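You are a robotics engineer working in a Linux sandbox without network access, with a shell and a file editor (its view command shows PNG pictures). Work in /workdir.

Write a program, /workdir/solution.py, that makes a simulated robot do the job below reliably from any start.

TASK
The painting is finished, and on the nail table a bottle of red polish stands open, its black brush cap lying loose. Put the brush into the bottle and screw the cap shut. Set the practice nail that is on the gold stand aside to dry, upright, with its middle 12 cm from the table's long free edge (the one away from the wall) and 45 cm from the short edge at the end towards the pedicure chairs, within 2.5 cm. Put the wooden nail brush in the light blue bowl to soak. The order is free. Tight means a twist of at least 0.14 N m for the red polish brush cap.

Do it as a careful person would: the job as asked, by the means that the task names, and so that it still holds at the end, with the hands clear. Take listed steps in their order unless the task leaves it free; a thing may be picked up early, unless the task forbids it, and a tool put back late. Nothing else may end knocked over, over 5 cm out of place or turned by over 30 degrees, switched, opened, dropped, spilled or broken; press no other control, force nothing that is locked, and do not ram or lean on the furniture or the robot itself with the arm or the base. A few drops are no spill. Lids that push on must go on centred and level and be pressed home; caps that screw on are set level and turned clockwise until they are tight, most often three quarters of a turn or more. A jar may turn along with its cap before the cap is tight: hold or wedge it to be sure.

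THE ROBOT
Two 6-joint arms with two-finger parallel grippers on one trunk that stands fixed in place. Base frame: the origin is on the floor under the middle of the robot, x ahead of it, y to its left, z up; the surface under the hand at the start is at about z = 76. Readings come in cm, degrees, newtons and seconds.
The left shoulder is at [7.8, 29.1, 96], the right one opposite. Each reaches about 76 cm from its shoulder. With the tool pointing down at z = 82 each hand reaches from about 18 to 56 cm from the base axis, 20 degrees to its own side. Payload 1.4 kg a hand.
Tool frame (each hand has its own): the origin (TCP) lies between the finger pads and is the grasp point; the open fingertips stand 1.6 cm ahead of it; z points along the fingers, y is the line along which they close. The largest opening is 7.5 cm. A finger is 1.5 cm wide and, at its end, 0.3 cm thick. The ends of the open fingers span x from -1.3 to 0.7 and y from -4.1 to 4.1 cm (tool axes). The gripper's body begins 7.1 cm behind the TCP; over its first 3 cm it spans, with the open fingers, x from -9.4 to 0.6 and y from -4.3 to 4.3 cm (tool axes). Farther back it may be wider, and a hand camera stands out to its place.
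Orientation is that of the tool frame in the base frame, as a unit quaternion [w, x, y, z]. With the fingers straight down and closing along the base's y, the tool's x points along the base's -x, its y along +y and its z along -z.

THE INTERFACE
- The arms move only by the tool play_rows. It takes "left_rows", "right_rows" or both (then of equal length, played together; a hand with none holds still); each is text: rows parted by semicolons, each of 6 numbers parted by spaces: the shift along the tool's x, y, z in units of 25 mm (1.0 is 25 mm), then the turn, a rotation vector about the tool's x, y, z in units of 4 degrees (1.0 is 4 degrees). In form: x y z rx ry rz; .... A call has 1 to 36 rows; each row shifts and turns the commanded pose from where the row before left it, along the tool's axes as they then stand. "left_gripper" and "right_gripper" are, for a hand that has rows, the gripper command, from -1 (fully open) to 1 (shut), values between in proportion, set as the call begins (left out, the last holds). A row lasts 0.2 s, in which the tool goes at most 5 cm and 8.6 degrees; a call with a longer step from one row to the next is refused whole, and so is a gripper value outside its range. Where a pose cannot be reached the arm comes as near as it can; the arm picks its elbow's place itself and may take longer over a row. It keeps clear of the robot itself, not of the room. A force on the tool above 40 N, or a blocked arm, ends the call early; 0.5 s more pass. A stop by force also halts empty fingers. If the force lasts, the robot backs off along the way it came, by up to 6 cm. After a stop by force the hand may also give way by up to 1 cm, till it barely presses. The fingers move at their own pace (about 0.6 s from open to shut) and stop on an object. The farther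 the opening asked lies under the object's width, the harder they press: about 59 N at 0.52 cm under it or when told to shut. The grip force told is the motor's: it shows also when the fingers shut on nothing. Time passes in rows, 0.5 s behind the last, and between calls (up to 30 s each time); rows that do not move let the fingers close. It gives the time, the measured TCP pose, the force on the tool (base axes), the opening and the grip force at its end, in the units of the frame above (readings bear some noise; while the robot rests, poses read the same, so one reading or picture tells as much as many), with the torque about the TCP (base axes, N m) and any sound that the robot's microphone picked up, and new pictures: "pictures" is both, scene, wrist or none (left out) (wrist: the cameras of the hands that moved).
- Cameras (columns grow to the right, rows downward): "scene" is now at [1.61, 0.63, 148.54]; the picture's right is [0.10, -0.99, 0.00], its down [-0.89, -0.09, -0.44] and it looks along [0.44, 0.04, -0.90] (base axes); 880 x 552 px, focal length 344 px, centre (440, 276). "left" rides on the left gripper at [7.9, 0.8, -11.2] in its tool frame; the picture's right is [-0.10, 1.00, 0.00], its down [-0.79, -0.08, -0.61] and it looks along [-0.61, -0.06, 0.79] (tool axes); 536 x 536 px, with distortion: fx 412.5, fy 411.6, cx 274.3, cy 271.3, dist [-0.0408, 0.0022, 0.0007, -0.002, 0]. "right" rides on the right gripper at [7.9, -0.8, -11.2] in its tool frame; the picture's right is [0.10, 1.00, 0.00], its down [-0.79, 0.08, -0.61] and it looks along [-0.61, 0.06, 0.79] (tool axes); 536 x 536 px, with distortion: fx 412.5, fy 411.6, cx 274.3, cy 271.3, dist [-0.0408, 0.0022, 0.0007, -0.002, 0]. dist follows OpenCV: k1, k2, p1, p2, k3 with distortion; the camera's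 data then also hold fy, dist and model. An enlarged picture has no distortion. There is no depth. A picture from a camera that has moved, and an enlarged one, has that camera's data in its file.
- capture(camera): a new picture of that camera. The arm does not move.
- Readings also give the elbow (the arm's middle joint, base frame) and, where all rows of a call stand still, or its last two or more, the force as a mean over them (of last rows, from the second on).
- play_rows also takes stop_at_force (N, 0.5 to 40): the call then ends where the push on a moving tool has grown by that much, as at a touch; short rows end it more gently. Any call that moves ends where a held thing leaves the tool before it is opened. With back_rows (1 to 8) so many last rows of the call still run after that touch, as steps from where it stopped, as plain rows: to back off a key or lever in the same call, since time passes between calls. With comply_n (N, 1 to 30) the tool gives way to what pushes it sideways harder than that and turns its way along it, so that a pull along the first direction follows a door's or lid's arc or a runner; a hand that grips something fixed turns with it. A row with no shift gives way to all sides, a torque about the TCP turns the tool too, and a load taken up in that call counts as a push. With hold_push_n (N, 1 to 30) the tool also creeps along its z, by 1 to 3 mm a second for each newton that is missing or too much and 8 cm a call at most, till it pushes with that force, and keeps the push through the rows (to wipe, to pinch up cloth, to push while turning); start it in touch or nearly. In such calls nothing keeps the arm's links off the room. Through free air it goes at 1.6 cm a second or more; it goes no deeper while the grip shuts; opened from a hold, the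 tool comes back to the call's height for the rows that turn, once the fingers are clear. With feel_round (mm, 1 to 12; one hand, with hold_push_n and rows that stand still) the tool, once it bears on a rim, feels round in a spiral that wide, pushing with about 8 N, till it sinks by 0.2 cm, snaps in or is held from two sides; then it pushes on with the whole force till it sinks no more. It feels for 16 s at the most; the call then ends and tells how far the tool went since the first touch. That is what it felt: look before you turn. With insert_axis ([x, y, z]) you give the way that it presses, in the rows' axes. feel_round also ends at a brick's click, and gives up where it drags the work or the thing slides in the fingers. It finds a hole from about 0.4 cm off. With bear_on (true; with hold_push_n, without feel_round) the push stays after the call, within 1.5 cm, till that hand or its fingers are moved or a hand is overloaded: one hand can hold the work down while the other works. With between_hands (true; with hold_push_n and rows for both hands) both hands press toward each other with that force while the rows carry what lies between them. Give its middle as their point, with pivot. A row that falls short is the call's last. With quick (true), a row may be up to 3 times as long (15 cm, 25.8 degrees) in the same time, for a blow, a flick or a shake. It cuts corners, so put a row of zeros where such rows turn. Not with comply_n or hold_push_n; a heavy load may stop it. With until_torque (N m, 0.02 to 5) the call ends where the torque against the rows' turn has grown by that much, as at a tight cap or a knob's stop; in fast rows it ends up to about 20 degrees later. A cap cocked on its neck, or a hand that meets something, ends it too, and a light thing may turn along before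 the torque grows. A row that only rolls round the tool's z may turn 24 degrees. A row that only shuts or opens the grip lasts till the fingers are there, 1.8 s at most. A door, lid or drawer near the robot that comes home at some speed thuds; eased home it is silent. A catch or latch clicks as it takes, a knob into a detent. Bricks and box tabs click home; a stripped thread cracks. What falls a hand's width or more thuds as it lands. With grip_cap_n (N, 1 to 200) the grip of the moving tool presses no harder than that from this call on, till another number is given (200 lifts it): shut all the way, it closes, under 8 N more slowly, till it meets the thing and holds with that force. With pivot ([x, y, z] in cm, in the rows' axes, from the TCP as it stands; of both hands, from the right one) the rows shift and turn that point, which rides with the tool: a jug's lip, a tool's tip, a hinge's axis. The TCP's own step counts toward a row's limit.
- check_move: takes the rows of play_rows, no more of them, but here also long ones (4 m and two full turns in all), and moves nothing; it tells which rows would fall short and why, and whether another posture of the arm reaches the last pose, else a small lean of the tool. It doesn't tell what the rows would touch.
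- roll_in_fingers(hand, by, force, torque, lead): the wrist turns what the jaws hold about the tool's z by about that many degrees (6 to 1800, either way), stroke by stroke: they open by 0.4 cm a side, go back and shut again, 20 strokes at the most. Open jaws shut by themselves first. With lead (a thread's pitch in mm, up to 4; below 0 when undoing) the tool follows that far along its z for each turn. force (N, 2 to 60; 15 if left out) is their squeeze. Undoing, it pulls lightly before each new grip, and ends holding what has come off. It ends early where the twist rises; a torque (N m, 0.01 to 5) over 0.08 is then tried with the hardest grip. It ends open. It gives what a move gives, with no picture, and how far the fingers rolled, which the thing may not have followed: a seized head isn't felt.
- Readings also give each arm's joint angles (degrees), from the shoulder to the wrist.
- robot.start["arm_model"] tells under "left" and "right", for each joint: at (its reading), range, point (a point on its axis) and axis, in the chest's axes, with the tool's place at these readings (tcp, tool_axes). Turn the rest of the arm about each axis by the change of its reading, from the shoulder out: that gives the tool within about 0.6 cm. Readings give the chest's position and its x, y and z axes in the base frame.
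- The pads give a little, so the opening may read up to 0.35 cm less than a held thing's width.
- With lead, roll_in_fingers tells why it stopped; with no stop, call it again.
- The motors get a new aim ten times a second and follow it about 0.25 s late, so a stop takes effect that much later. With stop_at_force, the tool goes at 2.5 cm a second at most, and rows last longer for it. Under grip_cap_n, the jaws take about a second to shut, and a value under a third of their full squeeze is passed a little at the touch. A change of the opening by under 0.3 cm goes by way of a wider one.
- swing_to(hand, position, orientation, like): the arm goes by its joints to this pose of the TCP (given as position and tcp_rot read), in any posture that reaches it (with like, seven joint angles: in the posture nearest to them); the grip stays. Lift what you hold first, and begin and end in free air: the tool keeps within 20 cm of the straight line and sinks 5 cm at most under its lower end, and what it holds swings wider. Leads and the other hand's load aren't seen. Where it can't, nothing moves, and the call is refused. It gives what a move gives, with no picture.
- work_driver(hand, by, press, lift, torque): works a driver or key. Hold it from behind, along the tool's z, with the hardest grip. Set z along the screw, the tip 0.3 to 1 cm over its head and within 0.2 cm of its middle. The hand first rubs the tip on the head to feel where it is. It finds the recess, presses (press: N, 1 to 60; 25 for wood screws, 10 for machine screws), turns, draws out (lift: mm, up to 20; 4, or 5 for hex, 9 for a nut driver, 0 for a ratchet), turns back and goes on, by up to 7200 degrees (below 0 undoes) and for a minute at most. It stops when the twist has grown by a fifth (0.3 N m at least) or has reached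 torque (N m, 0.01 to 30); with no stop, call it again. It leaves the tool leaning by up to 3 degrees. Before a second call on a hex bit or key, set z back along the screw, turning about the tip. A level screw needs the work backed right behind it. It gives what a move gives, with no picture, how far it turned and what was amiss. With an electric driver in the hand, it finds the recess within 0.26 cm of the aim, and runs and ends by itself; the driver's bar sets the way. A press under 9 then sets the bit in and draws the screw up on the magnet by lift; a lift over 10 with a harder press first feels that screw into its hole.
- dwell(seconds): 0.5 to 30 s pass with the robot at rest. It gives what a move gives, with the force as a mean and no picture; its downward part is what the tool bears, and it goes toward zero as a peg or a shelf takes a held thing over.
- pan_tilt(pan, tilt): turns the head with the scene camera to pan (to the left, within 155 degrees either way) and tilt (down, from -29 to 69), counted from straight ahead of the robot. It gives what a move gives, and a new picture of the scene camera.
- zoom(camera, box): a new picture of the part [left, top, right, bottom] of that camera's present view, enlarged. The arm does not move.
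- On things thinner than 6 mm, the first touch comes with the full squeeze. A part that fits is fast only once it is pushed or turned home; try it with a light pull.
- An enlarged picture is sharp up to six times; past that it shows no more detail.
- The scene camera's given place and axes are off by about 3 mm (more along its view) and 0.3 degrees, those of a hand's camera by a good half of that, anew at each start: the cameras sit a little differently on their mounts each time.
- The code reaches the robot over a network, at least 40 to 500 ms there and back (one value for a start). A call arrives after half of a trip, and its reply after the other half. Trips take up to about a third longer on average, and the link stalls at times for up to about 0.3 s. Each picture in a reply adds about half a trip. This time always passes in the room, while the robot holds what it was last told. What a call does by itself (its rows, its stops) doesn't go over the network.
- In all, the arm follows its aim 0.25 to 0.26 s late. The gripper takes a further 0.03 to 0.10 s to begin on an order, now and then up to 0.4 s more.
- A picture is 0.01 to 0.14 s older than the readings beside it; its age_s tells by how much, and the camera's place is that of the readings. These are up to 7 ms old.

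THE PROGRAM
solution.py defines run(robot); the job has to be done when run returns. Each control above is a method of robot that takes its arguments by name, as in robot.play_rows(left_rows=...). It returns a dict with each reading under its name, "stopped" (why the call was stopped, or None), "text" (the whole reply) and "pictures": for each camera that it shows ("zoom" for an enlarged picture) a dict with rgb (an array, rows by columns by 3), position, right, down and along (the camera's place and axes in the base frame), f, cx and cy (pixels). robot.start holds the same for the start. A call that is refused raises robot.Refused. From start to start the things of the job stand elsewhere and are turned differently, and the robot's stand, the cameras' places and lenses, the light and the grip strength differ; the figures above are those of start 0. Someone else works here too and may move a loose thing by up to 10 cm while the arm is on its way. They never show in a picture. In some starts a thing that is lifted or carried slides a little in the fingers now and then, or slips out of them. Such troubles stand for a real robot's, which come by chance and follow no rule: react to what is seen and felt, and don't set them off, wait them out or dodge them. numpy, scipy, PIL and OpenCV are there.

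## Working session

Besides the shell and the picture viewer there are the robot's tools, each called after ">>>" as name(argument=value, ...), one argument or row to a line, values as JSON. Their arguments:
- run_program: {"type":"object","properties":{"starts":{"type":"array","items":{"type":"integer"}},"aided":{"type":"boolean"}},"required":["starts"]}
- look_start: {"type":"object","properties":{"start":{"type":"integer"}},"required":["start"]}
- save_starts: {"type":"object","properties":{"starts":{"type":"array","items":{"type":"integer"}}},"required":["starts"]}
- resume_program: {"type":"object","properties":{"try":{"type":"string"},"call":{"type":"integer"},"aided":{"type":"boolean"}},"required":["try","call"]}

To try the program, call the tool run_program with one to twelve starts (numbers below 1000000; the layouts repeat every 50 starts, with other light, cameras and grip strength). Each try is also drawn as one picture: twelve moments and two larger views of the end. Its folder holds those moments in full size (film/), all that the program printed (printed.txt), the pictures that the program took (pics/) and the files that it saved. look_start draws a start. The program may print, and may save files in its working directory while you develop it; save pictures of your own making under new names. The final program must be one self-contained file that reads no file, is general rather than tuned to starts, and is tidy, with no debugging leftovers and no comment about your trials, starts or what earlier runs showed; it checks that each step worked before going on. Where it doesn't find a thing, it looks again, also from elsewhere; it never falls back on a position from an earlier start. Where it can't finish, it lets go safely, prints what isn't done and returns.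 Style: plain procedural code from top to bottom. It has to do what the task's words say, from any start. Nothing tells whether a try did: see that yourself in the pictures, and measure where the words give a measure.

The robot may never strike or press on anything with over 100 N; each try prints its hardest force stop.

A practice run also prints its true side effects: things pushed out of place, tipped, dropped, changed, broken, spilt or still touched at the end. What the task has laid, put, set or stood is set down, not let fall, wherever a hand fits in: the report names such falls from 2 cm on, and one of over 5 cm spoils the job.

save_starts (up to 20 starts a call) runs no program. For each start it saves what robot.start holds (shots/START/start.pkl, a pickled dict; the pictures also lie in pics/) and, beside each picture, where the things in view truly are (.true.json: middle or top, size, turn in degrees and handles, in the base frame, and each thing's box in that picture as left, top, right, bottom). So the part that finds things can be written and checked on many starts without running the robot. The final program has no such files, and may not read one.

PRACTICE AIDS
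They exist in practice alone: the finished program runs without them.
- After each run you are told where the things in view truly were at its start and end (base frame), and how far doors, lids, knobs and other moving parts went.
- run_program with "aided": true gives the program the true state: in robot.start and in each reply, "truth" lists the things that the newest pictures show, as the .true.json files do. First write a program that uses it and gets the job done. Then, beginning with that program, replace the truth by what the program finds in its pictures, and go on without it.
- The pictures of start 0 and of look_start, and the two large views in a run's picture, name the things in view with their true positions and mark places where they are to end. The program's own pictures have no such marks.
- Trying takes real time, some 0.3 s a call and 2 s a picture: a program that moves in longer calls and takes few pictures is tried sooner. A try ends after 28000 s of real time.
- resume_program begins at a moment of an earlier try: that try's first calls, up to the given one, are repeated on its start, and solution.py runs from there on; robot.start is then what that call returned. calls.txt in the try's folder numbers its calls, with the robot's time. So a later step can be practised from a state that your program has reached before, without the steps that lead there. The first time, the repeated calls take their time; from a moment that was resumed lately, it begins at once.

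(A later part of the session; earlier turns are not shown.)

>>> run_program(
  starts=[1049,2023,2013,2014],
  aided=true,
)

```text
start 1049: the program ran to its end; ended at 169 s after 123 calls; force stops 0; side effects: none; picture: runs/058_start1049/film.png
truly, at the start (base frame, cm): red polish middle [45.8, 8.9, 78.4], turned 114.0 degrees; practice nail on the gold stand middle [57.5, -15.7, 77.3], turned 4.0 degrees; nail table top [65.5, -7.5, 76.0], turned 0.0 degrees; nail brush middle [65.8, 8.5, 77.7], turned -132.0 degrees; soak bowl middle [42.0, -22.9, 78.8], turned 176.0 degrees; red polish brush cap middle [45.3, -10.1, 77.1], turned 0.0 degrees; pink polish brush cap middle [60.0, 0.0, 80.2], turned -90.0 degrees; pink polish middle [60.0, 0.0, 78.4], turned -90.0 degrees
truly, at the end (base frame, cm): red polish middle [45.8, 8.9, 78.4], turned 114.0 degrees; practice nail on the gold stand middle [57.5, -15.7, 77.3], turned 4.0 degrees; nail table top [65.5, -7.5, 76.0], turned 0.0 degrees; nail brush middle [65.8, 8.5, 77.7], turned -132.0 degrees; soak bowl middle [42.0, -22.9, 78.8], turned 176.0 degrees; red polish brush cap middle [45.3, -10.1, 77.1], turned 0.0 degrees; pink polish brush cap middle [60.0, 0.0, 80.2], turned -90.0 degrees; pink polish middle [60.0, 0.0, 78.4], turned -90.0 degrees; coral polish brush cap middle [66.0, -7.0, 80.2], turned -70.0 degrees; coral polish middle [66.0, -7.0, 78.4], turned -70.0 degrees; practice nail on the grey stand middle [59.7, -23.5, 77.3], turned 0.0 degrees; practice nail on the green stand middle [70.0, -20.0, 77.3], turned 0.0 degrees; practice nail on the black stand middle [60.9, -31.0, 77.3], turned 0.0 degrees; white buffer block middle [80.0, -3.0, 77.2], turned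 25.0 degrees; nail lamp key middle [76.0, 20.0, 85.9], slid to -0.0 (shut 0.0, open 0.2); practice nail on the blue stand middle [72.0, -29.0, 77.3], turned 0.0 degrees
truly, parts that move: nail lamp key slides from 0 (shut) to 2 (open) mm: -0 at the start, -0 to -0 on the way, -0 at the end
left j1 0.26 (0.005 7) j2 0.09 (0.013 7) j3 -0.03 (0.005 7) j4 0.01 (0.007 7) j5 0.07 (0.017 6) j6 0.02 (0.033 7)
    0.0:0.10 -0.1:0.20 -0.3:0.27 -0.5:0.28 -1.2:0.16 -1.1:0.06 -1.1:-0.02 -0.9:-0.06 -0.6:-0.02 0.1:-0.01
right j1 0.33 (0.010 12) j2 0.08 (0.024 12) j3 -0.02 (0.041 15) j4 0.03 (0.027 13) j5 0.18 (0.037 13) j6 0.29 (0.062 12)
    -0.1:0.08 0.0:0.15 -0.2:0.24 -0.4:0.32 -1.0:0.29 -1.0:0.22 -0.8:0.05 -0.8:-0.01 -0.5:-0.03 0.0:-0.05

start 2023: the program ran to its end; ended at 112 s after 123 calls; force stops 0; side effects: none; picture: runs/058_start2023/film.png
truly, at the start (base frame, cm): red polish middle [46.3, 15.2, 78.4], turned 154.0 degrees; practice nail on the gold stand middle [61.3, -4.3, 77.3], turned -40.0 degrees; nail table top [70.5, -2.5, 76.0], turned 0.0 degrees; nail brush middle [61.6, 32.1, 77.7], turned 89.0 degrees; soak bowl middle [44.3, -26.1, 78.8], turned 82.0 degrees; red polish brush cap middle [50.3, -5.1, 77.1], turned 0.0 degrees; pink polish brush cap middle [65.0, 5.0, 80.2], turned -90.0 degrees
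truly, at the end (base frame, cm): red polish middle [46.3, 15.2, 78.4], turned 154.0 degrees; practice nail on the gold stand middle [61.3, -4.3, 77.3], turned -40.0 degrees; nail table top [70.5, -2.5, 76.0], turned 0.0 degrees; nail brush middle [61.6, 32.1, 77.7], turned 89.0 degrees; soak bowl middle [44.3, -26.1, 78.8], turned 82.0 degrees; red polish brush cap middle [50.3, -5.1, 77.1], turned 0.0 degrees; pink polish brush cap middle [65.0, 5.0, 80.2], turned -90.0 degrees; pink polish middle [65.0, 5.0, 78.4], turned -90.0 degrees; coral polish brush cap middle [71.0, -2.0, 80.2], turned -70.0 degrees; coral polish middle [71.0, -2.0, 78.4], turned -70.0 degrees; practice nail on the grey stand middle [64.7, -18.5, 77.3], turned 0.0 degrees; practice nail on the black stand middle [65.9, -26.0, 77.3], turned 0.0 degrees; practice nail on the green stand middle [75.0, -15.0, 77.3], turned 0.0 degrees; practice nail on the blue stand middle [77.0, -24.0, 77.3], turned 0.0 degrees; white buffer block middle [85.0, 2.0, 77.2], turned 25.0 degrees
truly, parts that move: nail lamp key slides from 0 (shut) to 2 (open) mm: -0 at the start, -0 to -0 on the way, -0 at the end
left j1 0.30 (0.003 12) j2 0.13 (0.053 12) j3 0.02 (0.026 12) j4 0.12 (0.055 12) j5 0.18 (0.018 12) j6 0.11 (0.026 12)
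    -0.1:0.05 -0.2:0.13 -0.3:0.28 -0.4:0.34 -1.3:0.31 -1.1:0.16 -1.0:0.04 -0.9:0.01 -0.7:0.02 -0.1:0.00
right j1 0.26 (0.021 16) j2 0.24 (0.081 15) j3 -0.05 (0.005 16) j4 0.07 (0.036 16) j5 0.05 (0.014 16) j6 0.05 (0.047 16)
    0.0:0.05 -0.2:0.17 -0.3:0.25 -0.5:0.29 -1.1:0.29 -1.0:0.22 -0.8:0.03 -0.8:-0.00 -0.7:-0.05 0.0:-0.04

start 2013: the program ran to its end; ended at 112 s after 123 calls; force stops 0; side effects: none; picture: runs/058_start2013/film.png
truly, at the start (base frame, cm): red polish middle [38.9, 2.1, 78.4], turned -89.0 degrees; practice nail on the gold stand middle [53.8, 4.6, 77.3], turned -178.0 degrees; nail table top [65.5, -2.5, 76.0], turned 0.0 degrees; nail brush middle [65.8, 22.8, 77.7], turned 140.0 degrees; soak bowl middle [42.7, -20.9, 78.8], turned -55.0 degrees; red polish brush cap middle [45.3, -5.1, 77.1], turned 0.0 degrees; pink polish brush cap middle [60.0, 5.0, 80.2], turned -90.0 degrees; pink polish middle [60.0, 5.0, 78.4], turned -90.0 degrees; practice nail on the grey stand middle [59.7, -18.5, 77.3], turned 0.0 degrees; coral polish brush cap middle [66.0, -2.0, 80.2], turned -70.0 degrees
truly, at the end (base frame, cm): red polish middle [38.9, 2.1, 78.4], turned -89.0 degrees; practice nail on the gold stand middle [53.8, 4.6, 77.3], turned -178.0 degrees; nail table top [65.5, -2.5, 76.0], turned 0.0 degrees; nail brush middle [65.8, 22.8, 77.7], turned 140.0 degrees; soak bowl middle [42.7, -20.9, 78.8], turned -55.0 degrees; red polish brush cap middle [45.3, -5.1, 77.1], turned 0.0 degrees; pink polish brush cap middle [60.0, 5.0, 80.2], turned -90.0 degrees; pink polish middle [60.0, 5.0, 78.4], turned -90.0 degrees; coral polish brush cap middle [66.0, -2.0, 80.2], turned -70.0 degrees; coral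 polish middle [66.0, -2.0, 78.4], turned -70.0 degrees; practice nail on the grey stand middle [59.7, -18.5, 77.3], turned 0.0 degrees; practice nail on the black stand middle [60.9, -26.0, 77.3], turned 0.0 degrees; practice nail on the green stand middle [70.0, -15.0, 77.3], turned 0.0 degrees; practice nail on the blue stand middle [72.0, -24.0, 77.3], turned 0.0 degrees; white buffer block middle [80.0, 2.0, 77.2], turned 25.0 degrees; black emery board middle [81.0, -13.0, 76.2], turned 84.0 degrees
truly, parts that move: nail lamp key slides from 0 (shut) to 2 (open) mm: -0 at the start, -0 to -0 on the way, -0 at the end
left j1 0.30 (0.030 10) j2 0.14 (0.010 9) j3 0.03 (0.022 10) j4 -0.04 (0.034 10) j5 0.07 (0.030 9) j6 0.22 (0.017 10)
    0.0:0.07 -0.1:0.19 -0.2:0.28 -0.3:0.31 -1.0:0.32 -0.9:0.28 -0.8:0.12 -0.6:-0.04 -0.5:-0.03 0.0:-0.03
right j1 0.32 (0.015 10) j2 0.24 (0.031 9) j3 0.04 (0.025 9) j4 -0.04 (0.007 10) j5 0.39 (0.013 9) j6 0.11 (0.014 10)
    0.0:0.04 -0.1:0.11 -0.2:0.27 -0.3:0.32 -1.0:0.21 -1.0:0.23 -0.9:0.15 -0.8:0.03 -0.6:-0.04 0.0:-0.09

start 2014: the program ran to its end; ended at 143 s after 123 calls; force stops 0; side effects: none; picture: runs/058_start2014/film.png
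truly, at the start (base frame, cm): red polish middle [54.6, 4.6, 78.4], turned 93.0 degrees; practice nail on the gold stand middle [62.9, -16.3, 77.3], turned 0.0 degrees; nail table top [65.5, -7.5, 76.0], turned 0.0 degrees; nail brush middle [65.9, 15.6, 77.7], turned 50.0 degrees; soak bowl middle [45.6, -18.9, 78.8], turned -112.0 degrees; red polish brush cap middle [45.0, -8.5, 77.1], turned 1.0 degrees; pink polish brush cap middle [60.0, 0.0, 80.2], turned -90.0 degrees; pink polish middle [60.0, 0.0, 78.4], turned -90.0 degrees; practice nail on the grey stand middle [59.7, -23.5, 77.3], turned 0.0 degrees; coral polish brush cap middle [66.0, -7.0, 80.2], turned -70.0 degrees
truly, at the end (base frame, cm): red polish middle [54.6, 4.6, 78.4], turned 93.0 degrees; practice nail on the gold stand middle [62.9, -16.3, 77.3], turned 0.0 degrees; nail table top [65.5, -7.5, 76.0], turned 0.0 degrees; nail brush middle [65.9, 15.6, 77.7], turned 50.0 degrees; soak bowl middle [45.6, -18.9, 78.8], turned -112.0 degrees; red polish brush cap middle [45.0, -8.5, 77.1], turned 1.0 degrees; pink polish brush cap middle [60.0, 0.0, 80.2], turned -90.0 degrees; pink polish middle [60.0, 0.0, 78.4], turned -90.0 degrees; coral polish brush cap middle [66.0, -7.0, 80.2], turned -70.0 degrees; coral polish middle [66.0, -7.0, 78.4], turned -70.0 degrees; practice nail on the grey stand middle [59.7, -23.5, 77.3], turned 0.0 degrees; practice nail on the green stand middle [70.0, -20.0, 77.3], turned 0.0 degrees; practice nail on the black stand middle [60.9, -31.0, 77.3], turned 0.0 degrees; white buffer block middle [80.0, -3.0, 77.2], turned 25.0 degrees; nail lamp key middle [76.0, 20.0, 85.9], slid to -0.0 (shut 0.0, open 0.2); practice nail on the blue stand middle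 [72.0, -29.0, 77.3], turned 0.0 degrees
truly, parts that move: nail lamp key slides from 0 (shut) to 2 (open) mm: -0 at the start, -0 to -0 on the way, -0 at the end
left j1 0.27 (0.012 7) j2 0.07 (0.020 7) j3 -0.03 (0.026 7) j4 0.04 (0.033 7) j5 0.02 (0.007 7) j6 0.19 (0.036 7)
    -0.1:0.05 -0.2:0.16 -0.3:0.28 -0.5:0.29 -1.2:0.30 -1.1:0.22 -1.0:0.11 -0.9:-0.01 -0.7:-0.03 -0.1:-0.01
right j1 0.29 (0.012 11) j2 0.09 (0.016 11) j3 -0.00 (0.041 12) j4 -0.01 (0.013 12) j5 0.14 (0.007 11) j6 -0.02 (0.035 12)
    -0.1:0.10 -0.2:0.15 -0.3:0.25 -0.5:0.32 -1.2:0.28 -1.1:0.17 -0.9:0.07 -0.9:-0.00 -0.8:-0.03 0.0:-0.01
```

```bash
cd /workdir; wc -l src/*.py; cat src/a_head.py src/b_hand.py
```

```text
  236 src/a_head.py
  227 src/b_hand.py
  281 src/c_see.py
  110 src/d_map.py
   37 src/dbg.py
  208 src/e_plan.py
  207 src/f_survey.py
  460 src/g_work.py
   53 src/z_run.py
 1819 total
"""Screw the red polish shut, put the nail brush to soak and set the practice nail aside to dry.

The work goes in stages. Before each one the things are found anew in the pictures, which also shows
whether the last stage worked. The arms' readings are only roughly true, so each hand is steered by
comparing the spots of polish that its camera sees on the table with those that the scene camera sees.
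"""
import itertools

import cv2
import numpy as np
from scipy import ndimage
from scipy.optimize import least_squares
from scipy.spatial.transform import Rotation

# Lengths are in cm and angles in degrees, in the base frame unless said otherwise.
TABLE_Z, TOP_THICKNESS = 76.0, 2.5
UP = np.array([0.0, 0.0, 1.0])
SIDE = {"left": 1, "right": -1}
OTHER = {"left": "right", "right": "left"}

JOINT_LOW = np.array([-148.0, -88, 2, -88, 2, -118])
JOINT_HIGH = np.array([173.0, 118, 175, 88, 178, 118])
JOINT_STICK = np.array([0.13, 0.55, 0.45, 0.28, 0.28, 0.25])  # how far friction holds a joint back
UPPER_ARM, FOREARM, FOREARM_BEND, WRIST, HAND, CRANK = 26.4, 25.22, 13.76, 7.4, 16.64, 4.41


# ---------------------------------------------------------------- geometry

def unit(v):
    return v / np.linalg.norm(v, axis=-1, keepdims=True)


def turn(vector):
    """Rotation matrix of a rotation vector."""
    return Rotation.from_rotvec(np.radians(vector)).as_matrix()


def turn_between(first, second):
    """Rotation vector, in the first pose's axes, that leads to the second pose."""
    return np.degrees(Rotation.from_matrix(first[:3, :3].T @ second[:3, :3]).as_rotvec())


def heading(angle):
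    a = np.radians(angle)
    return np.stack([np.cos(a), np.sin(a), np.zeros_like(a)], -1)


def bearing(v):
    return np.degrees(np.arctan2(v[..., 1], v[..., 0]))


def wrap(angle):
    return (angle + 180) % 360 - 180


def pose_at(position, axes):
    """Poses are 4 by 4 matrices; most of what follows takes whole stacks of them."""
    pose = np.zeros(np.broadcast_shapes(np.shape(position)[:-1], np.shape(axes)[:-2]) + (4, 4))
    pose[..., :3, :3], pose[..., :3, 3], pose[..., 3, 3] = axes, position, 1
    return pose


def origin(pose):
    return pose[..., :3, 3]


def shifted(pose, shift):
    return pose_at(origin(pose) + shift, pose[..., :3, :3])


def raised(pose, height):
    return shifted(pose, np.multiply.outer(height, UP))


def spun(pose, angles):
    """The pose turned about the vertical through its origin."""
    return pose_at(origin(pose), turn(np.multiply.outer(angles, UP)) @ pose[..., :3, :3])


def nudged(pose, error):
    """The pose shifted by an error's first three numbers and turned by its last three."""
    return pose_at(origin(pose) + error[..., :3], turn(error[..., 3:]) @ pose[..., :3, :3])


def placed(points, pose):
    return points @ np.swapaxes(pose[..., :3, :3], -1, -2) + origin(pose)[..., None, :]


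def distance(first, second):
    """Distance along the table."""
    return np.linalg.norm(first[..., :2] - second[..., :2], axis=-1)


# ---------------------------------------------------------------- the arms' build

def tool_axes(yaw, lean, roll=0.0):
    """Fingers down with the camera behind, then leant to point towards yaw and rolled sideways."""
    yaw, lean, roll = np.broadcast_arrays(yaw, lean, roll)
    angles = np.stack([yaw, roll, 180 - lean], -1).astype(float)
    return Rotation.from_euler("ZXY", angles, degrees=True).as_matrix()


def shoulder(hand):
    return np.array([6.0, 30.0 * SIDE[hand], 96.0])


def forward(hand, joints):
    """The tool's pose, and a point and the axis of each joint, as the motors read them."""
    side, q = SIDE[hand], np.radians(joints).T[..., None]
    out, across = heading(-side * joints[..., 0]), heading(90 - side * joints[..., 0])
    pitches = [q[1], q[1] + q[2] - np.radians(FOREARM_BEND), q[1:4].sum(0), q[1:4].sum(0) + np.pi / 2]
    upper, fore, link, back = [np.sin(a) * out + np.cos(a) * UP for a in pitches]
    links = np.stack([0 * out, 2 * out, UPPER_ARM * upper, FOREARM * fore, WRIST * link, 0 * out], -2)
    points = shoulder(hand) + np.cumsum(links, -2)
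    z = np.sin(q[4]) * link - side * np.cos(q[4]) * across
    x = np.cos(q[5]) * back - side * np.sin(q[5]) * np.cross(z, back)
    hinges = np.stack([0 * out - side * UP, across, across, across, -side * back, -side * z], -2)
    return pose_at(points[..., 5, :] + HAND * z + CRANK * x, np.stack([x, np.cross(z, x), z], -1)), points, hinges


def inverse(hand, pose):
    """Joint angles for a pose of the tool, and how many degrees the tightest joint has to spare."""
    side, x, z = SIDE[hand], pose[..., :3, 0], pose[..., :3, 2]
    wrist = origin(pose) - HAND * z - CRANK * x - shoulder(hand)
    azimuth = bearing(wrist)
    out = heading(azimuth)
    pitch = np.arctan2((z * out).sum(-1), z[..., 2]) % (2 * np.pi)
    sway = np.arcsin(np.clip((z * heading(azimuth + 90)).sum(-1), -1, 1))
    ahead = np.hypot(wrist[..., 0], wrist[..., 1]) - 2 - WRIST * np.sin(pitch)
    above = wrist[..., 2] - WRIST * np.cos(pitch)
    a, b = UPPER_ARM, FOREARM
    slack = a + b - np.hypot(ahead, above)
    span = a + b - np.maximum(slack, 0.2)
    lift = np.arctan2(ahead, above) - np.arccos(np.clip((a * a + span ** 2 - b * b) / (2 * a * span), -1, 1))
    elbow = np.arccos(np.clip((span ** 2 - a * a - b * b) / (2 * a * b), -1, 1)) + np.radians(FOREARM_BEND)
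    back = np.cos(pitch)[..., None] * out - np.sin(pitch)[..., None] * UP
    spin = np.arctan2((np.cross(back, x) * z).sum(-1), (back * x).sum(-1))
    joints = np.degrees(np.stack([-side * np.radians(azimuth), lift, elbow, pitch - lift - elbow,
                                  np.pi / 2 + side * sway, -side * spin], -1))
    return joints, np.minimum(np.minimum(joints - JOINT_LOW, JOINT_HIGH - joints).min(-1), 5 * slack - 3)


# ---------------------------------------------------------------- pictures

def camera_axes(picture):
    return np.stack([picture["right"], picture["down"], picture["along"]], 1)


def project(picture, points):
    local = (np.asarray(points, float) - picture["position"]) @ camera_axes(picture)
    depth = np.maximum(local[..., 2], 1e-3)
    x, y = np.clip(local[..., 0] / depth, -9, 9), np.clip(local[..., 1] / depth, -9, 9)
    if "dist" in picture:
        k1, k2, p1, p2 = picture["dist"][:4]
        r = np.minimum(x * x + y * y, 2)
        gain = 1 + k1 * r + k2 * r * r
        x, y = (x * gain + 2 * p1 * x * y + p2 * (r + 2 * x * x),
                y * gain + 2 * p2 * x * y + p1 * (r + 2 * y * y))
    return np.stack([picture["cx"] + picture["f"] * x, picture["cy"] + picture.get("fy", picture["f"]) * y], -1)


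def sight_lines(picture, pixels):
    lens = np.array([[picture["f"], 0, picture["cx"]], [0, picture.get("fy", picture["f"]), picture["cy"]], [0, 0, 1]])
    flat = cv2.undistortPoints(np.asarray(pixels, float).reshape(-1, 1, 2), lens,
                               np.asarray(picture.get("dist", np.zeros(5)), float)).reshape(-1, 2)
    return unit(np.c_[flat, np.ones(len(flat))] @ camera_axes(picture).T)


def on_table(picture, pixels, height=0.0):
    """Where the pixels' sight lines meet the level at this height over the table."""
    lines = sight_lines(picture, pixels)
    reach = (picture["position"][2] - TABLE_Z - height) / np.maximum(-lines[:, 2], 0.05)
    return picture["position"] + lines * reach[:, None]


def in_frame(picture, pixels, border=1):
    rows, columns = picture["rgb"].shape[:2]
    return ((pixels > border) & (pixels < np.array([columns, rows]) - 1 - border)).all(-1)


def grid_points(corner, shape, scale):
    rows, columns = np.indices(shape) / scale
    return np.stack([corner[0] + rows, corner[1] + columns, np.full(shape, TABLE_Z)], -1)


def top_view(picture, corner, shape, scale):
    """The picture laid onto the table's level (rows along x, columns along y), and where it covers it."""
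    pixels = project(picture, grid_points(corner, shape, scale)).astype(np.float32)
    seen = in_frame(picture, pixels)
    return cv2.remap(picture["rgb"], pixels, None, cv2.INTER_LINEAR) * seen[..., None], seen


def find_spots(picture, farthest):
    """Spots of polish on the table: x, y, size and two colour ratios of each."""
    rows, columns = picture["rgb"].shape[:2]
    lines = sight_lines(picture, [[u, v] for u in np.linspace(0, columns, 5) for v in np.linspace(0, rows, 5)])
    reach = np.minimum((picture["position"][2] - TABLE_Z) / np.maximum(-lines[:, 2], 0.3), farthest)
    cover = (picture["position"] + lines * reach[:, None])[:, :2]
    corner, scale, half = cover.min(0), 10, 11
    view, _ = top_view(picture, corner, tuple((np.ptp(cover, axis=0) * scale).astype(int) + 1), scale)
    ground = cv2.medianBlur(view, 27).astype(np.float32) + 2
    ratio = (cv2.GaussianBlur(view.astype(np.float32), (0, 0), 0.8) + 2) / ground
    count, labels, stats, middles = cv2.connectedComponentsWithStats((ratio[..., 1] < 0.88).astype(np.uint8))
    offsets = np.mgrid[-half:half + 1, -half:half + 1] / scale
    radii = np.hypot(*offsets)
    spots = []
    for label in range(1, count):
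        radius = np.sqrt(stats[label, 4] / np.pi) / scale
        column, row = np.round(middles[label]).astype(int)
        window = np.s_[max(row - half, 0):row + half + 1, max(column - half, 0):column + half + 1]
        own = labels[window] == label
        if not 0.13 < radius < 0.7 or own.shape != radii.shape or own.sum() < 5 or ground[row, column, 1] < 50:
            continue
        dark = 1 - ratio[window][..., 1]
        rim = ratio[window][(radii > radius + 0.2) & (radii < radius + 0.45)]
        weight = np.maximum(dark - 0.3 * dark[own].max(), 1e-6) * own
        weight /= weight.sum()
        colour = 1 - (ratio[window] * weight[..., None]).sum((0, 1))
        narrow, wide = np.linalg.eigvalsh(np.cov(offsets[:, own], aweights=weight[own]))
        if dark[own].max() > 0.18 and wide < 3 * narrow and colour[1] - colour[0] > 0.06 \
                and np.percentile(abs(rim - 1), 95) < 0.12:
            place = corner + np.array([row, column]) / scale + (offsets * weight).sum((1, 2))
            size = np.sqrt(max(dark[radii < radius + 0.2].sum(), 1)) / scale
            spots.append([*place, size, colour[0] / colour[1], colour[2] / colour[1]])
    return np.array(spots).reshape(-1, 5)


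def enlarge(world, camera, picture, point, times):
    """An enlarged picture round a point; the picture tells how that camera stands now."""
    size = np.array(picture["rgb"].shape[1::-1], float)
    half = size / times / 2
    middle = np.clip(project(picture, point), half, size - half)
    box = [int(round(v)) for v in np.r_[middle - half, middle + half]]
    return world["robot"].zoom(camera=camera, box=box)["pictures"]["zoom"]


# ---------------------------------------------------------------- where the hands truly are

def read_joints(world, hand):
    return np.delete(np.array(world["reply"][hand + "_joint angles"], float), 2)


def read_pose(world, hand):
    w, x, y, z = world["reply"][hand + "_tcp_rot"]
    return pose_at(world["reply"][hand + "_position"], Rotation.from_quat([x, y, z, w]).as_matrix())


def opening(world, hand):
    return world["reply"][hand + "_grip_width"]


def error_basis(hand, joints):
    """Shift and turn of the tool for a typical amount of each fault that an arm may have.

    The first six faults stand for whatever holds only near the present posture."""
    pose, points, hinges = forward(hand, joints)
    tcp, z = origin(pose)[..., None, :], pose[..., :3, 2]
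    point, hinge = np.moveaxis(points, -2, 0), np.moveaxis(hinges, -2, 0)
    base = np.broadcast_to(np.eye(3), pose[..., :3, :3].shape)

    def about(axes, pivots):
        return np.concatenate([np.radians(np.cross(axes, tcp - pivots)), axes], -1)

    def mount(axes, pivot, shift, twist):
        slides = np.concatenate([axes, 0 * axes], -1)
        return np.concatenate([shift * slides, twist * about(axes, pivot[..., None, :])], -2)

    weights = [(1, 15, (point[1] + point[2]) / 2), (2, 10, (point[2] + point[3]) / 2), (2, 5, point[3]),
               (3, 4.5, point[4]), (4, 7, point[4] + 7 * z)]
    torque = sum(newtons / 100 * (np.arange(6) <= link) * (np.cross(UP, at[..., None, :] - points) * hinges).sum(-1)
                 for link, newtons, at in weights)
    by_joint = about(hinges, points)
    return np.swapaxes(np.concatenate([
        mount(base, origin(pose), 0.1, 0.15),
        by_joint * 0.7,
        (by_joint * (torque * [0, 0.1, 0.1, 0.5, 0.5, 0])[..., None])[..., 1:5, :],
        (by_joint * 0.15 * np.tanh(torque / 0.05)[..., None])[..., 3:5, :],
        mount(np.stack([hinge[4], np.cross(z, hinge[4]), z], -2), point[4] + HAND * z, 0.4, 3.0),
        mount(np.stack([hinge[4], hinge[3], np.cross(hinge[4], hinge[3])], -2), point[4], 0.8, 2.0),
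        mount(np.swapaxes(pose[..., :3, :3], -1, -2), origin(pose), 0.2, 0.3),
        mount(base, np.array([45, 0, TABLE_Z]), 0.5, 0.3)], -2), -1, -2)


def pose_error(world, hand, joints):
    return error_basis(hand, joints) @ world[hand]["faults"]


def true_pose(world, hand):
    return nudged(read_pose(world, hand), pose_error(world, hand, read_joints(world, hand)))


def joints_for(world, hand, pose):
    """The joint readings at which the tool truly has this pose, and what the joints have to spare."""
    joints, spare = inverse(hand, pose)
    for _ in range(2):
        joints, spare = inverse(hand, nudged(pose, -pose_error(world, hand, joints)))
    return joints, spare


def displaced(picture, read, error):
    """A hand camera's picture, taken at this read pose, with its place corrected by the tool's error."""
    camera = nudged(read, error) @ np.linalg.inv(read) @ pose_at(picture["position"], camera_axes(picture))
    return {**picture, **dict(zip(("right", "down", "along", "position"), camera[:3].T))}


def match_spots(spots, slopes, spread, known):
    """The likeliest pairing of spots in a picture with the known ones, and its log-likelihood."""
    unlike = (np.log(spots[:, None, 2] / known[None, :, 2]) / 0.2) ** 2 \
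        + (((spots[:, None, 3:] - known[None, :, 3:]) / 0.15) ** 2).sum(-1)

    def rate(shift, doubt):
        blur = slopes @ doubt @ slopes.transpose(0, 2, 1) + np.eye(2) * 0.12 ** 2
        gap = known[None, :, :2] - (spots[:, :2] + slopes @ shift)[:, None]
        far = np.einsum("nmi,nij,nmj->nm", gap, np.linalg.inv(blur), gap)
        return 4.4 - 0.5 * (far + unlike + np.log(np.linalg.det(blur))[:, None]), blur, gap

    first = rate(np.zeros(6), spread)[0]
    best = (0.0, [], np.zeros(6))
    for seed in np.argsort(-first.ravel())[:20]:
        shift, doubt, pairs, total = np.zeros(6), spread, [], 0.0
        while True:
            gain, blur, gap = rate(shift, doubt)
            for i, j in pairs:
                gain[i], gain[:, j] = -1, -1
            i, j = np.unravel_index(gain.argmax() if pairs else seed, gain.shape)
            if gain[i, j] < (0 if pairs else -12):
                break
            blend = doubt @ slopes[i].T @ np.linalg.inv(blur[i])
            shift, doubt = shift + blend @ gap[i, j], doubt - blend @ slopes[i] @ doubt
            pairs, total = pairs + [(i, j)], total + gain[i, j]
        if total > best[0]:
            best = (total, pairs, shift)
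    return best


def hand_look(world, hand):
    """Take a picture with a hand's camera and learn the arm's faults from the spots in it."""
    arm = world[hand]
    picture = world["robot"].capture(camera=hand)["pictures"][hand]
    read = read_pose(world, hand)
    basis = error_basis(hand, read_joints(world, hand))
    error, spread = basis @ arm["faults"], basis @ arm["doubt"] @ basis.T
    guess = displaced(picture, read, error)
    spots = find_spots(guess, 55)
    if len(spots) < 2 or len(world["spots"]) < 2:
        return guess
    pixels = project(guess, np.c_[spots[:, :2], np.full(len(spots), TABLE_Z)])

    def places(shift):
        return on_table(displaced(picture, read, error + shift), pixels)[:, :2]

    slopes = np.stack([(places(0.1 * step) - spots[:, :2]) / 0.1 for step in np.eye(6)], -1)
    likelihood, pairs, shift = match_spots(spots, slopes, 2 * spread, world["spots"])
    if likelihood < 8:
        return guess
    seen, known = np.array(pairs).T
    stiffness = np.linalg.inv(spread)
    root = np.linalg.cholesky(stiffness).T
    fit = least_squares(lambda s: np.r_[(places(s)[seen] - world["spots"][known, :2]).ravel() / 0.04, root @ s],
                        shift, loss="soft_l1", f_scale=2)
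    blend = arm["doubt"] @ basis.T @ stiffness
    left = np.linalg.inv(fit.jac[:-6].T @ fit.jac[:-6] + stiffness)
    arm["faults"] = arm["faults"] + blend @ fit.x
    arm["doubt"] = arm["doubt"] - blend @ (spread - left) @ blend.T
    note("look", hand, len(spots), len(pairs), likelihood, fit.x, error + fit.x)  # DEBUG
    return displaced(picture, read, error + fit.x)


# ---------------------------------------------------------------- moving

def take_reply(world, hand, reply):
    """Keep a reply's readings; what was learnt for the last posture fades as the arm leaves it."""
    arm, before = world[hand], read_joints(world, hand)
    world["reply"] = reply
    kept = np.ones(len(arm["faults"]))
    kept[:6] = 0.95 * np.exp(-abs(read_joints(world, hand) - before).max() / 40)
    arm["faults"] = kept * arm["faults"]
    arm["doubt"] = arm["doubt"] * np.outer(kept, kept) + np.diag(1 - kept ** 2)


def play(world, hand, aims, **options):
    """Send the motors through these joint angles."""
    arm = world[hand]
    aims = np.vstack([arm["aim"], aims])
    poses = forward(hand, aims)[0]
    rows = []
    for start, end in zip(poses, poses[1:]):
        shift, twist = origin(end) - origin(start), turn_between(start, end)
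        parts = int(max(np.linalg.norm(shift) / 4.8, np.linalg.norm(twist) / 8.3)) + 1
        for part in range(parts):
            row = np.r_[shift @ start[:3, :3] @ turn(twist * part / parts) / 2.5, twist / 4] / parts
            rows.append(" ".join("%.5f" % value for value in row))
    for first in range(0, len(rows), 36):
        reply = world["robot"].play_rows(**{hand + "_rows": ";".join(rows[first:first + 36])}, **options)
        take_reply(world, hand, reply)
        if reply["stopped"] or "out of reach" in reply["text"]:
            note("STOP", hand, reply["stopped"], [l for l in reply["text"].split("\n") if "reach" in l], read_joints(world, hand))  # DEBUG
            arm.update(aim=read_joints(world, hand), drag=np.zeros(6), stopped=True)
            reason = (reply["stopped"] or "out of reach").split(";")[0]
            raise RuntimeError("the %s arm stopped short (%s)" % (hand, reason))
    arm["aim"] = aims[-1]


def restate_aim(world, hand):
    """A stop leaves the motors' aim unsure; in free air, give it anew as a whole pose."""
    pose = forward(hand, world[hand]["aim"])[0]
    world[hand]["stopped"] = False
    rotation = np.roll(Rotation.from_matrix(pose[:3, :3]).as_quat(), 1)
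    reply = world["robot"].swing_to(hand=hand, position=origin(pose).tolist(), orientation=rotation.tolist())
    take_reply(world, hand, reply)


def drive(world, hand, path, touching=False):
    """Lead the joints along a path of readings, aiming ahead by what friction and weight hold them back.

    Both are learnt from where the joints come to rest, unless the tool may be touching something."""
    arm, joints = world[hand], read_joints(world, hand)
    aims = []
    for goal in np.clip(path, JOINT_LOW + 1, JOINT_HIGH - 1):
        arm["drag"] = np.clip(arm["drag"] + (goal - joints) / 0.1, -1, 1)
        aims.append(np.clip(goal + arm["sag"] + arm["stick"] * arm["drag"], JOINT_LOW + 0.3, JOINT_HIGH - 0.3))
        joints = goal
    play(world, hand, aims)
    short = joints - read_joints(world, hand)
    note("   drive", hand, arm["drag"], short, arm["sag"], arm["stick"], level=3)  # DEBUG
    trace(world, hand, touching, path)  # DEBUG
    if not touching:
        short = np.clip(short, -0.7, 0.7)
        arm["sag"] = np.clip(arm["sag"] + 0.6 * short, -3, 3)
        arm["stick"] = np.clip(arm["stick"] + 0.3 * short * arm["drag"], 0.2 * JOINT_STICK, 2 * JOINT_STICK)


def line(start, end, step):
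    """Poses along the straight way between two poses, step cm or twice as many degrees apart."""
    shift, twist = origin(end) - origin(start), turn_between(start, end)
    count = int(max(np.linalg.norm(shift), np.linalg.norm(twist) / 2) / step) + 1
    shares = np.arange(1, count + 1)[:, None] / count
    return pose_at(origin(start) + shares * shift, start[:3, :3] @ turn(shares * twist))


def move(world, hand, pose, step=1.5, touching=False):
    """Go straight to a pose; gives by how much the tool ends off it."""
    drive(world, hand, joints_for(world, hand, line(true_pose(world, hand), pose, step))[0], touching)
    note("  move", hand, origin(pose), origin(true_pose(world, hand)) - origin(pose), level=2)  # DEBUG
    return origin(true_pose(world, hand)) - origin(pose)


def settle(world, hand, pose, within=0.15):
    """Go to a pose in free air, and correct the tool until it truly stands there."""
    for _ in range(4):
        miss = np.linalg.norm(move(world, hand, pose))
        if miss < within:
            return
    if miss > 1:
        raise RuntimeError("the %s hand does not get to its place" % hand)


def set_fingers(world, hand, width, force=200):
    command = float(np.clip(1 - 2 * width / 7.5, -1, 1))
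    play(world, hand, [world[hand]["aim"]] * 4, grip_cap_n=force, **{hand + "_gripper": command})
    return opening(world, hand)
```

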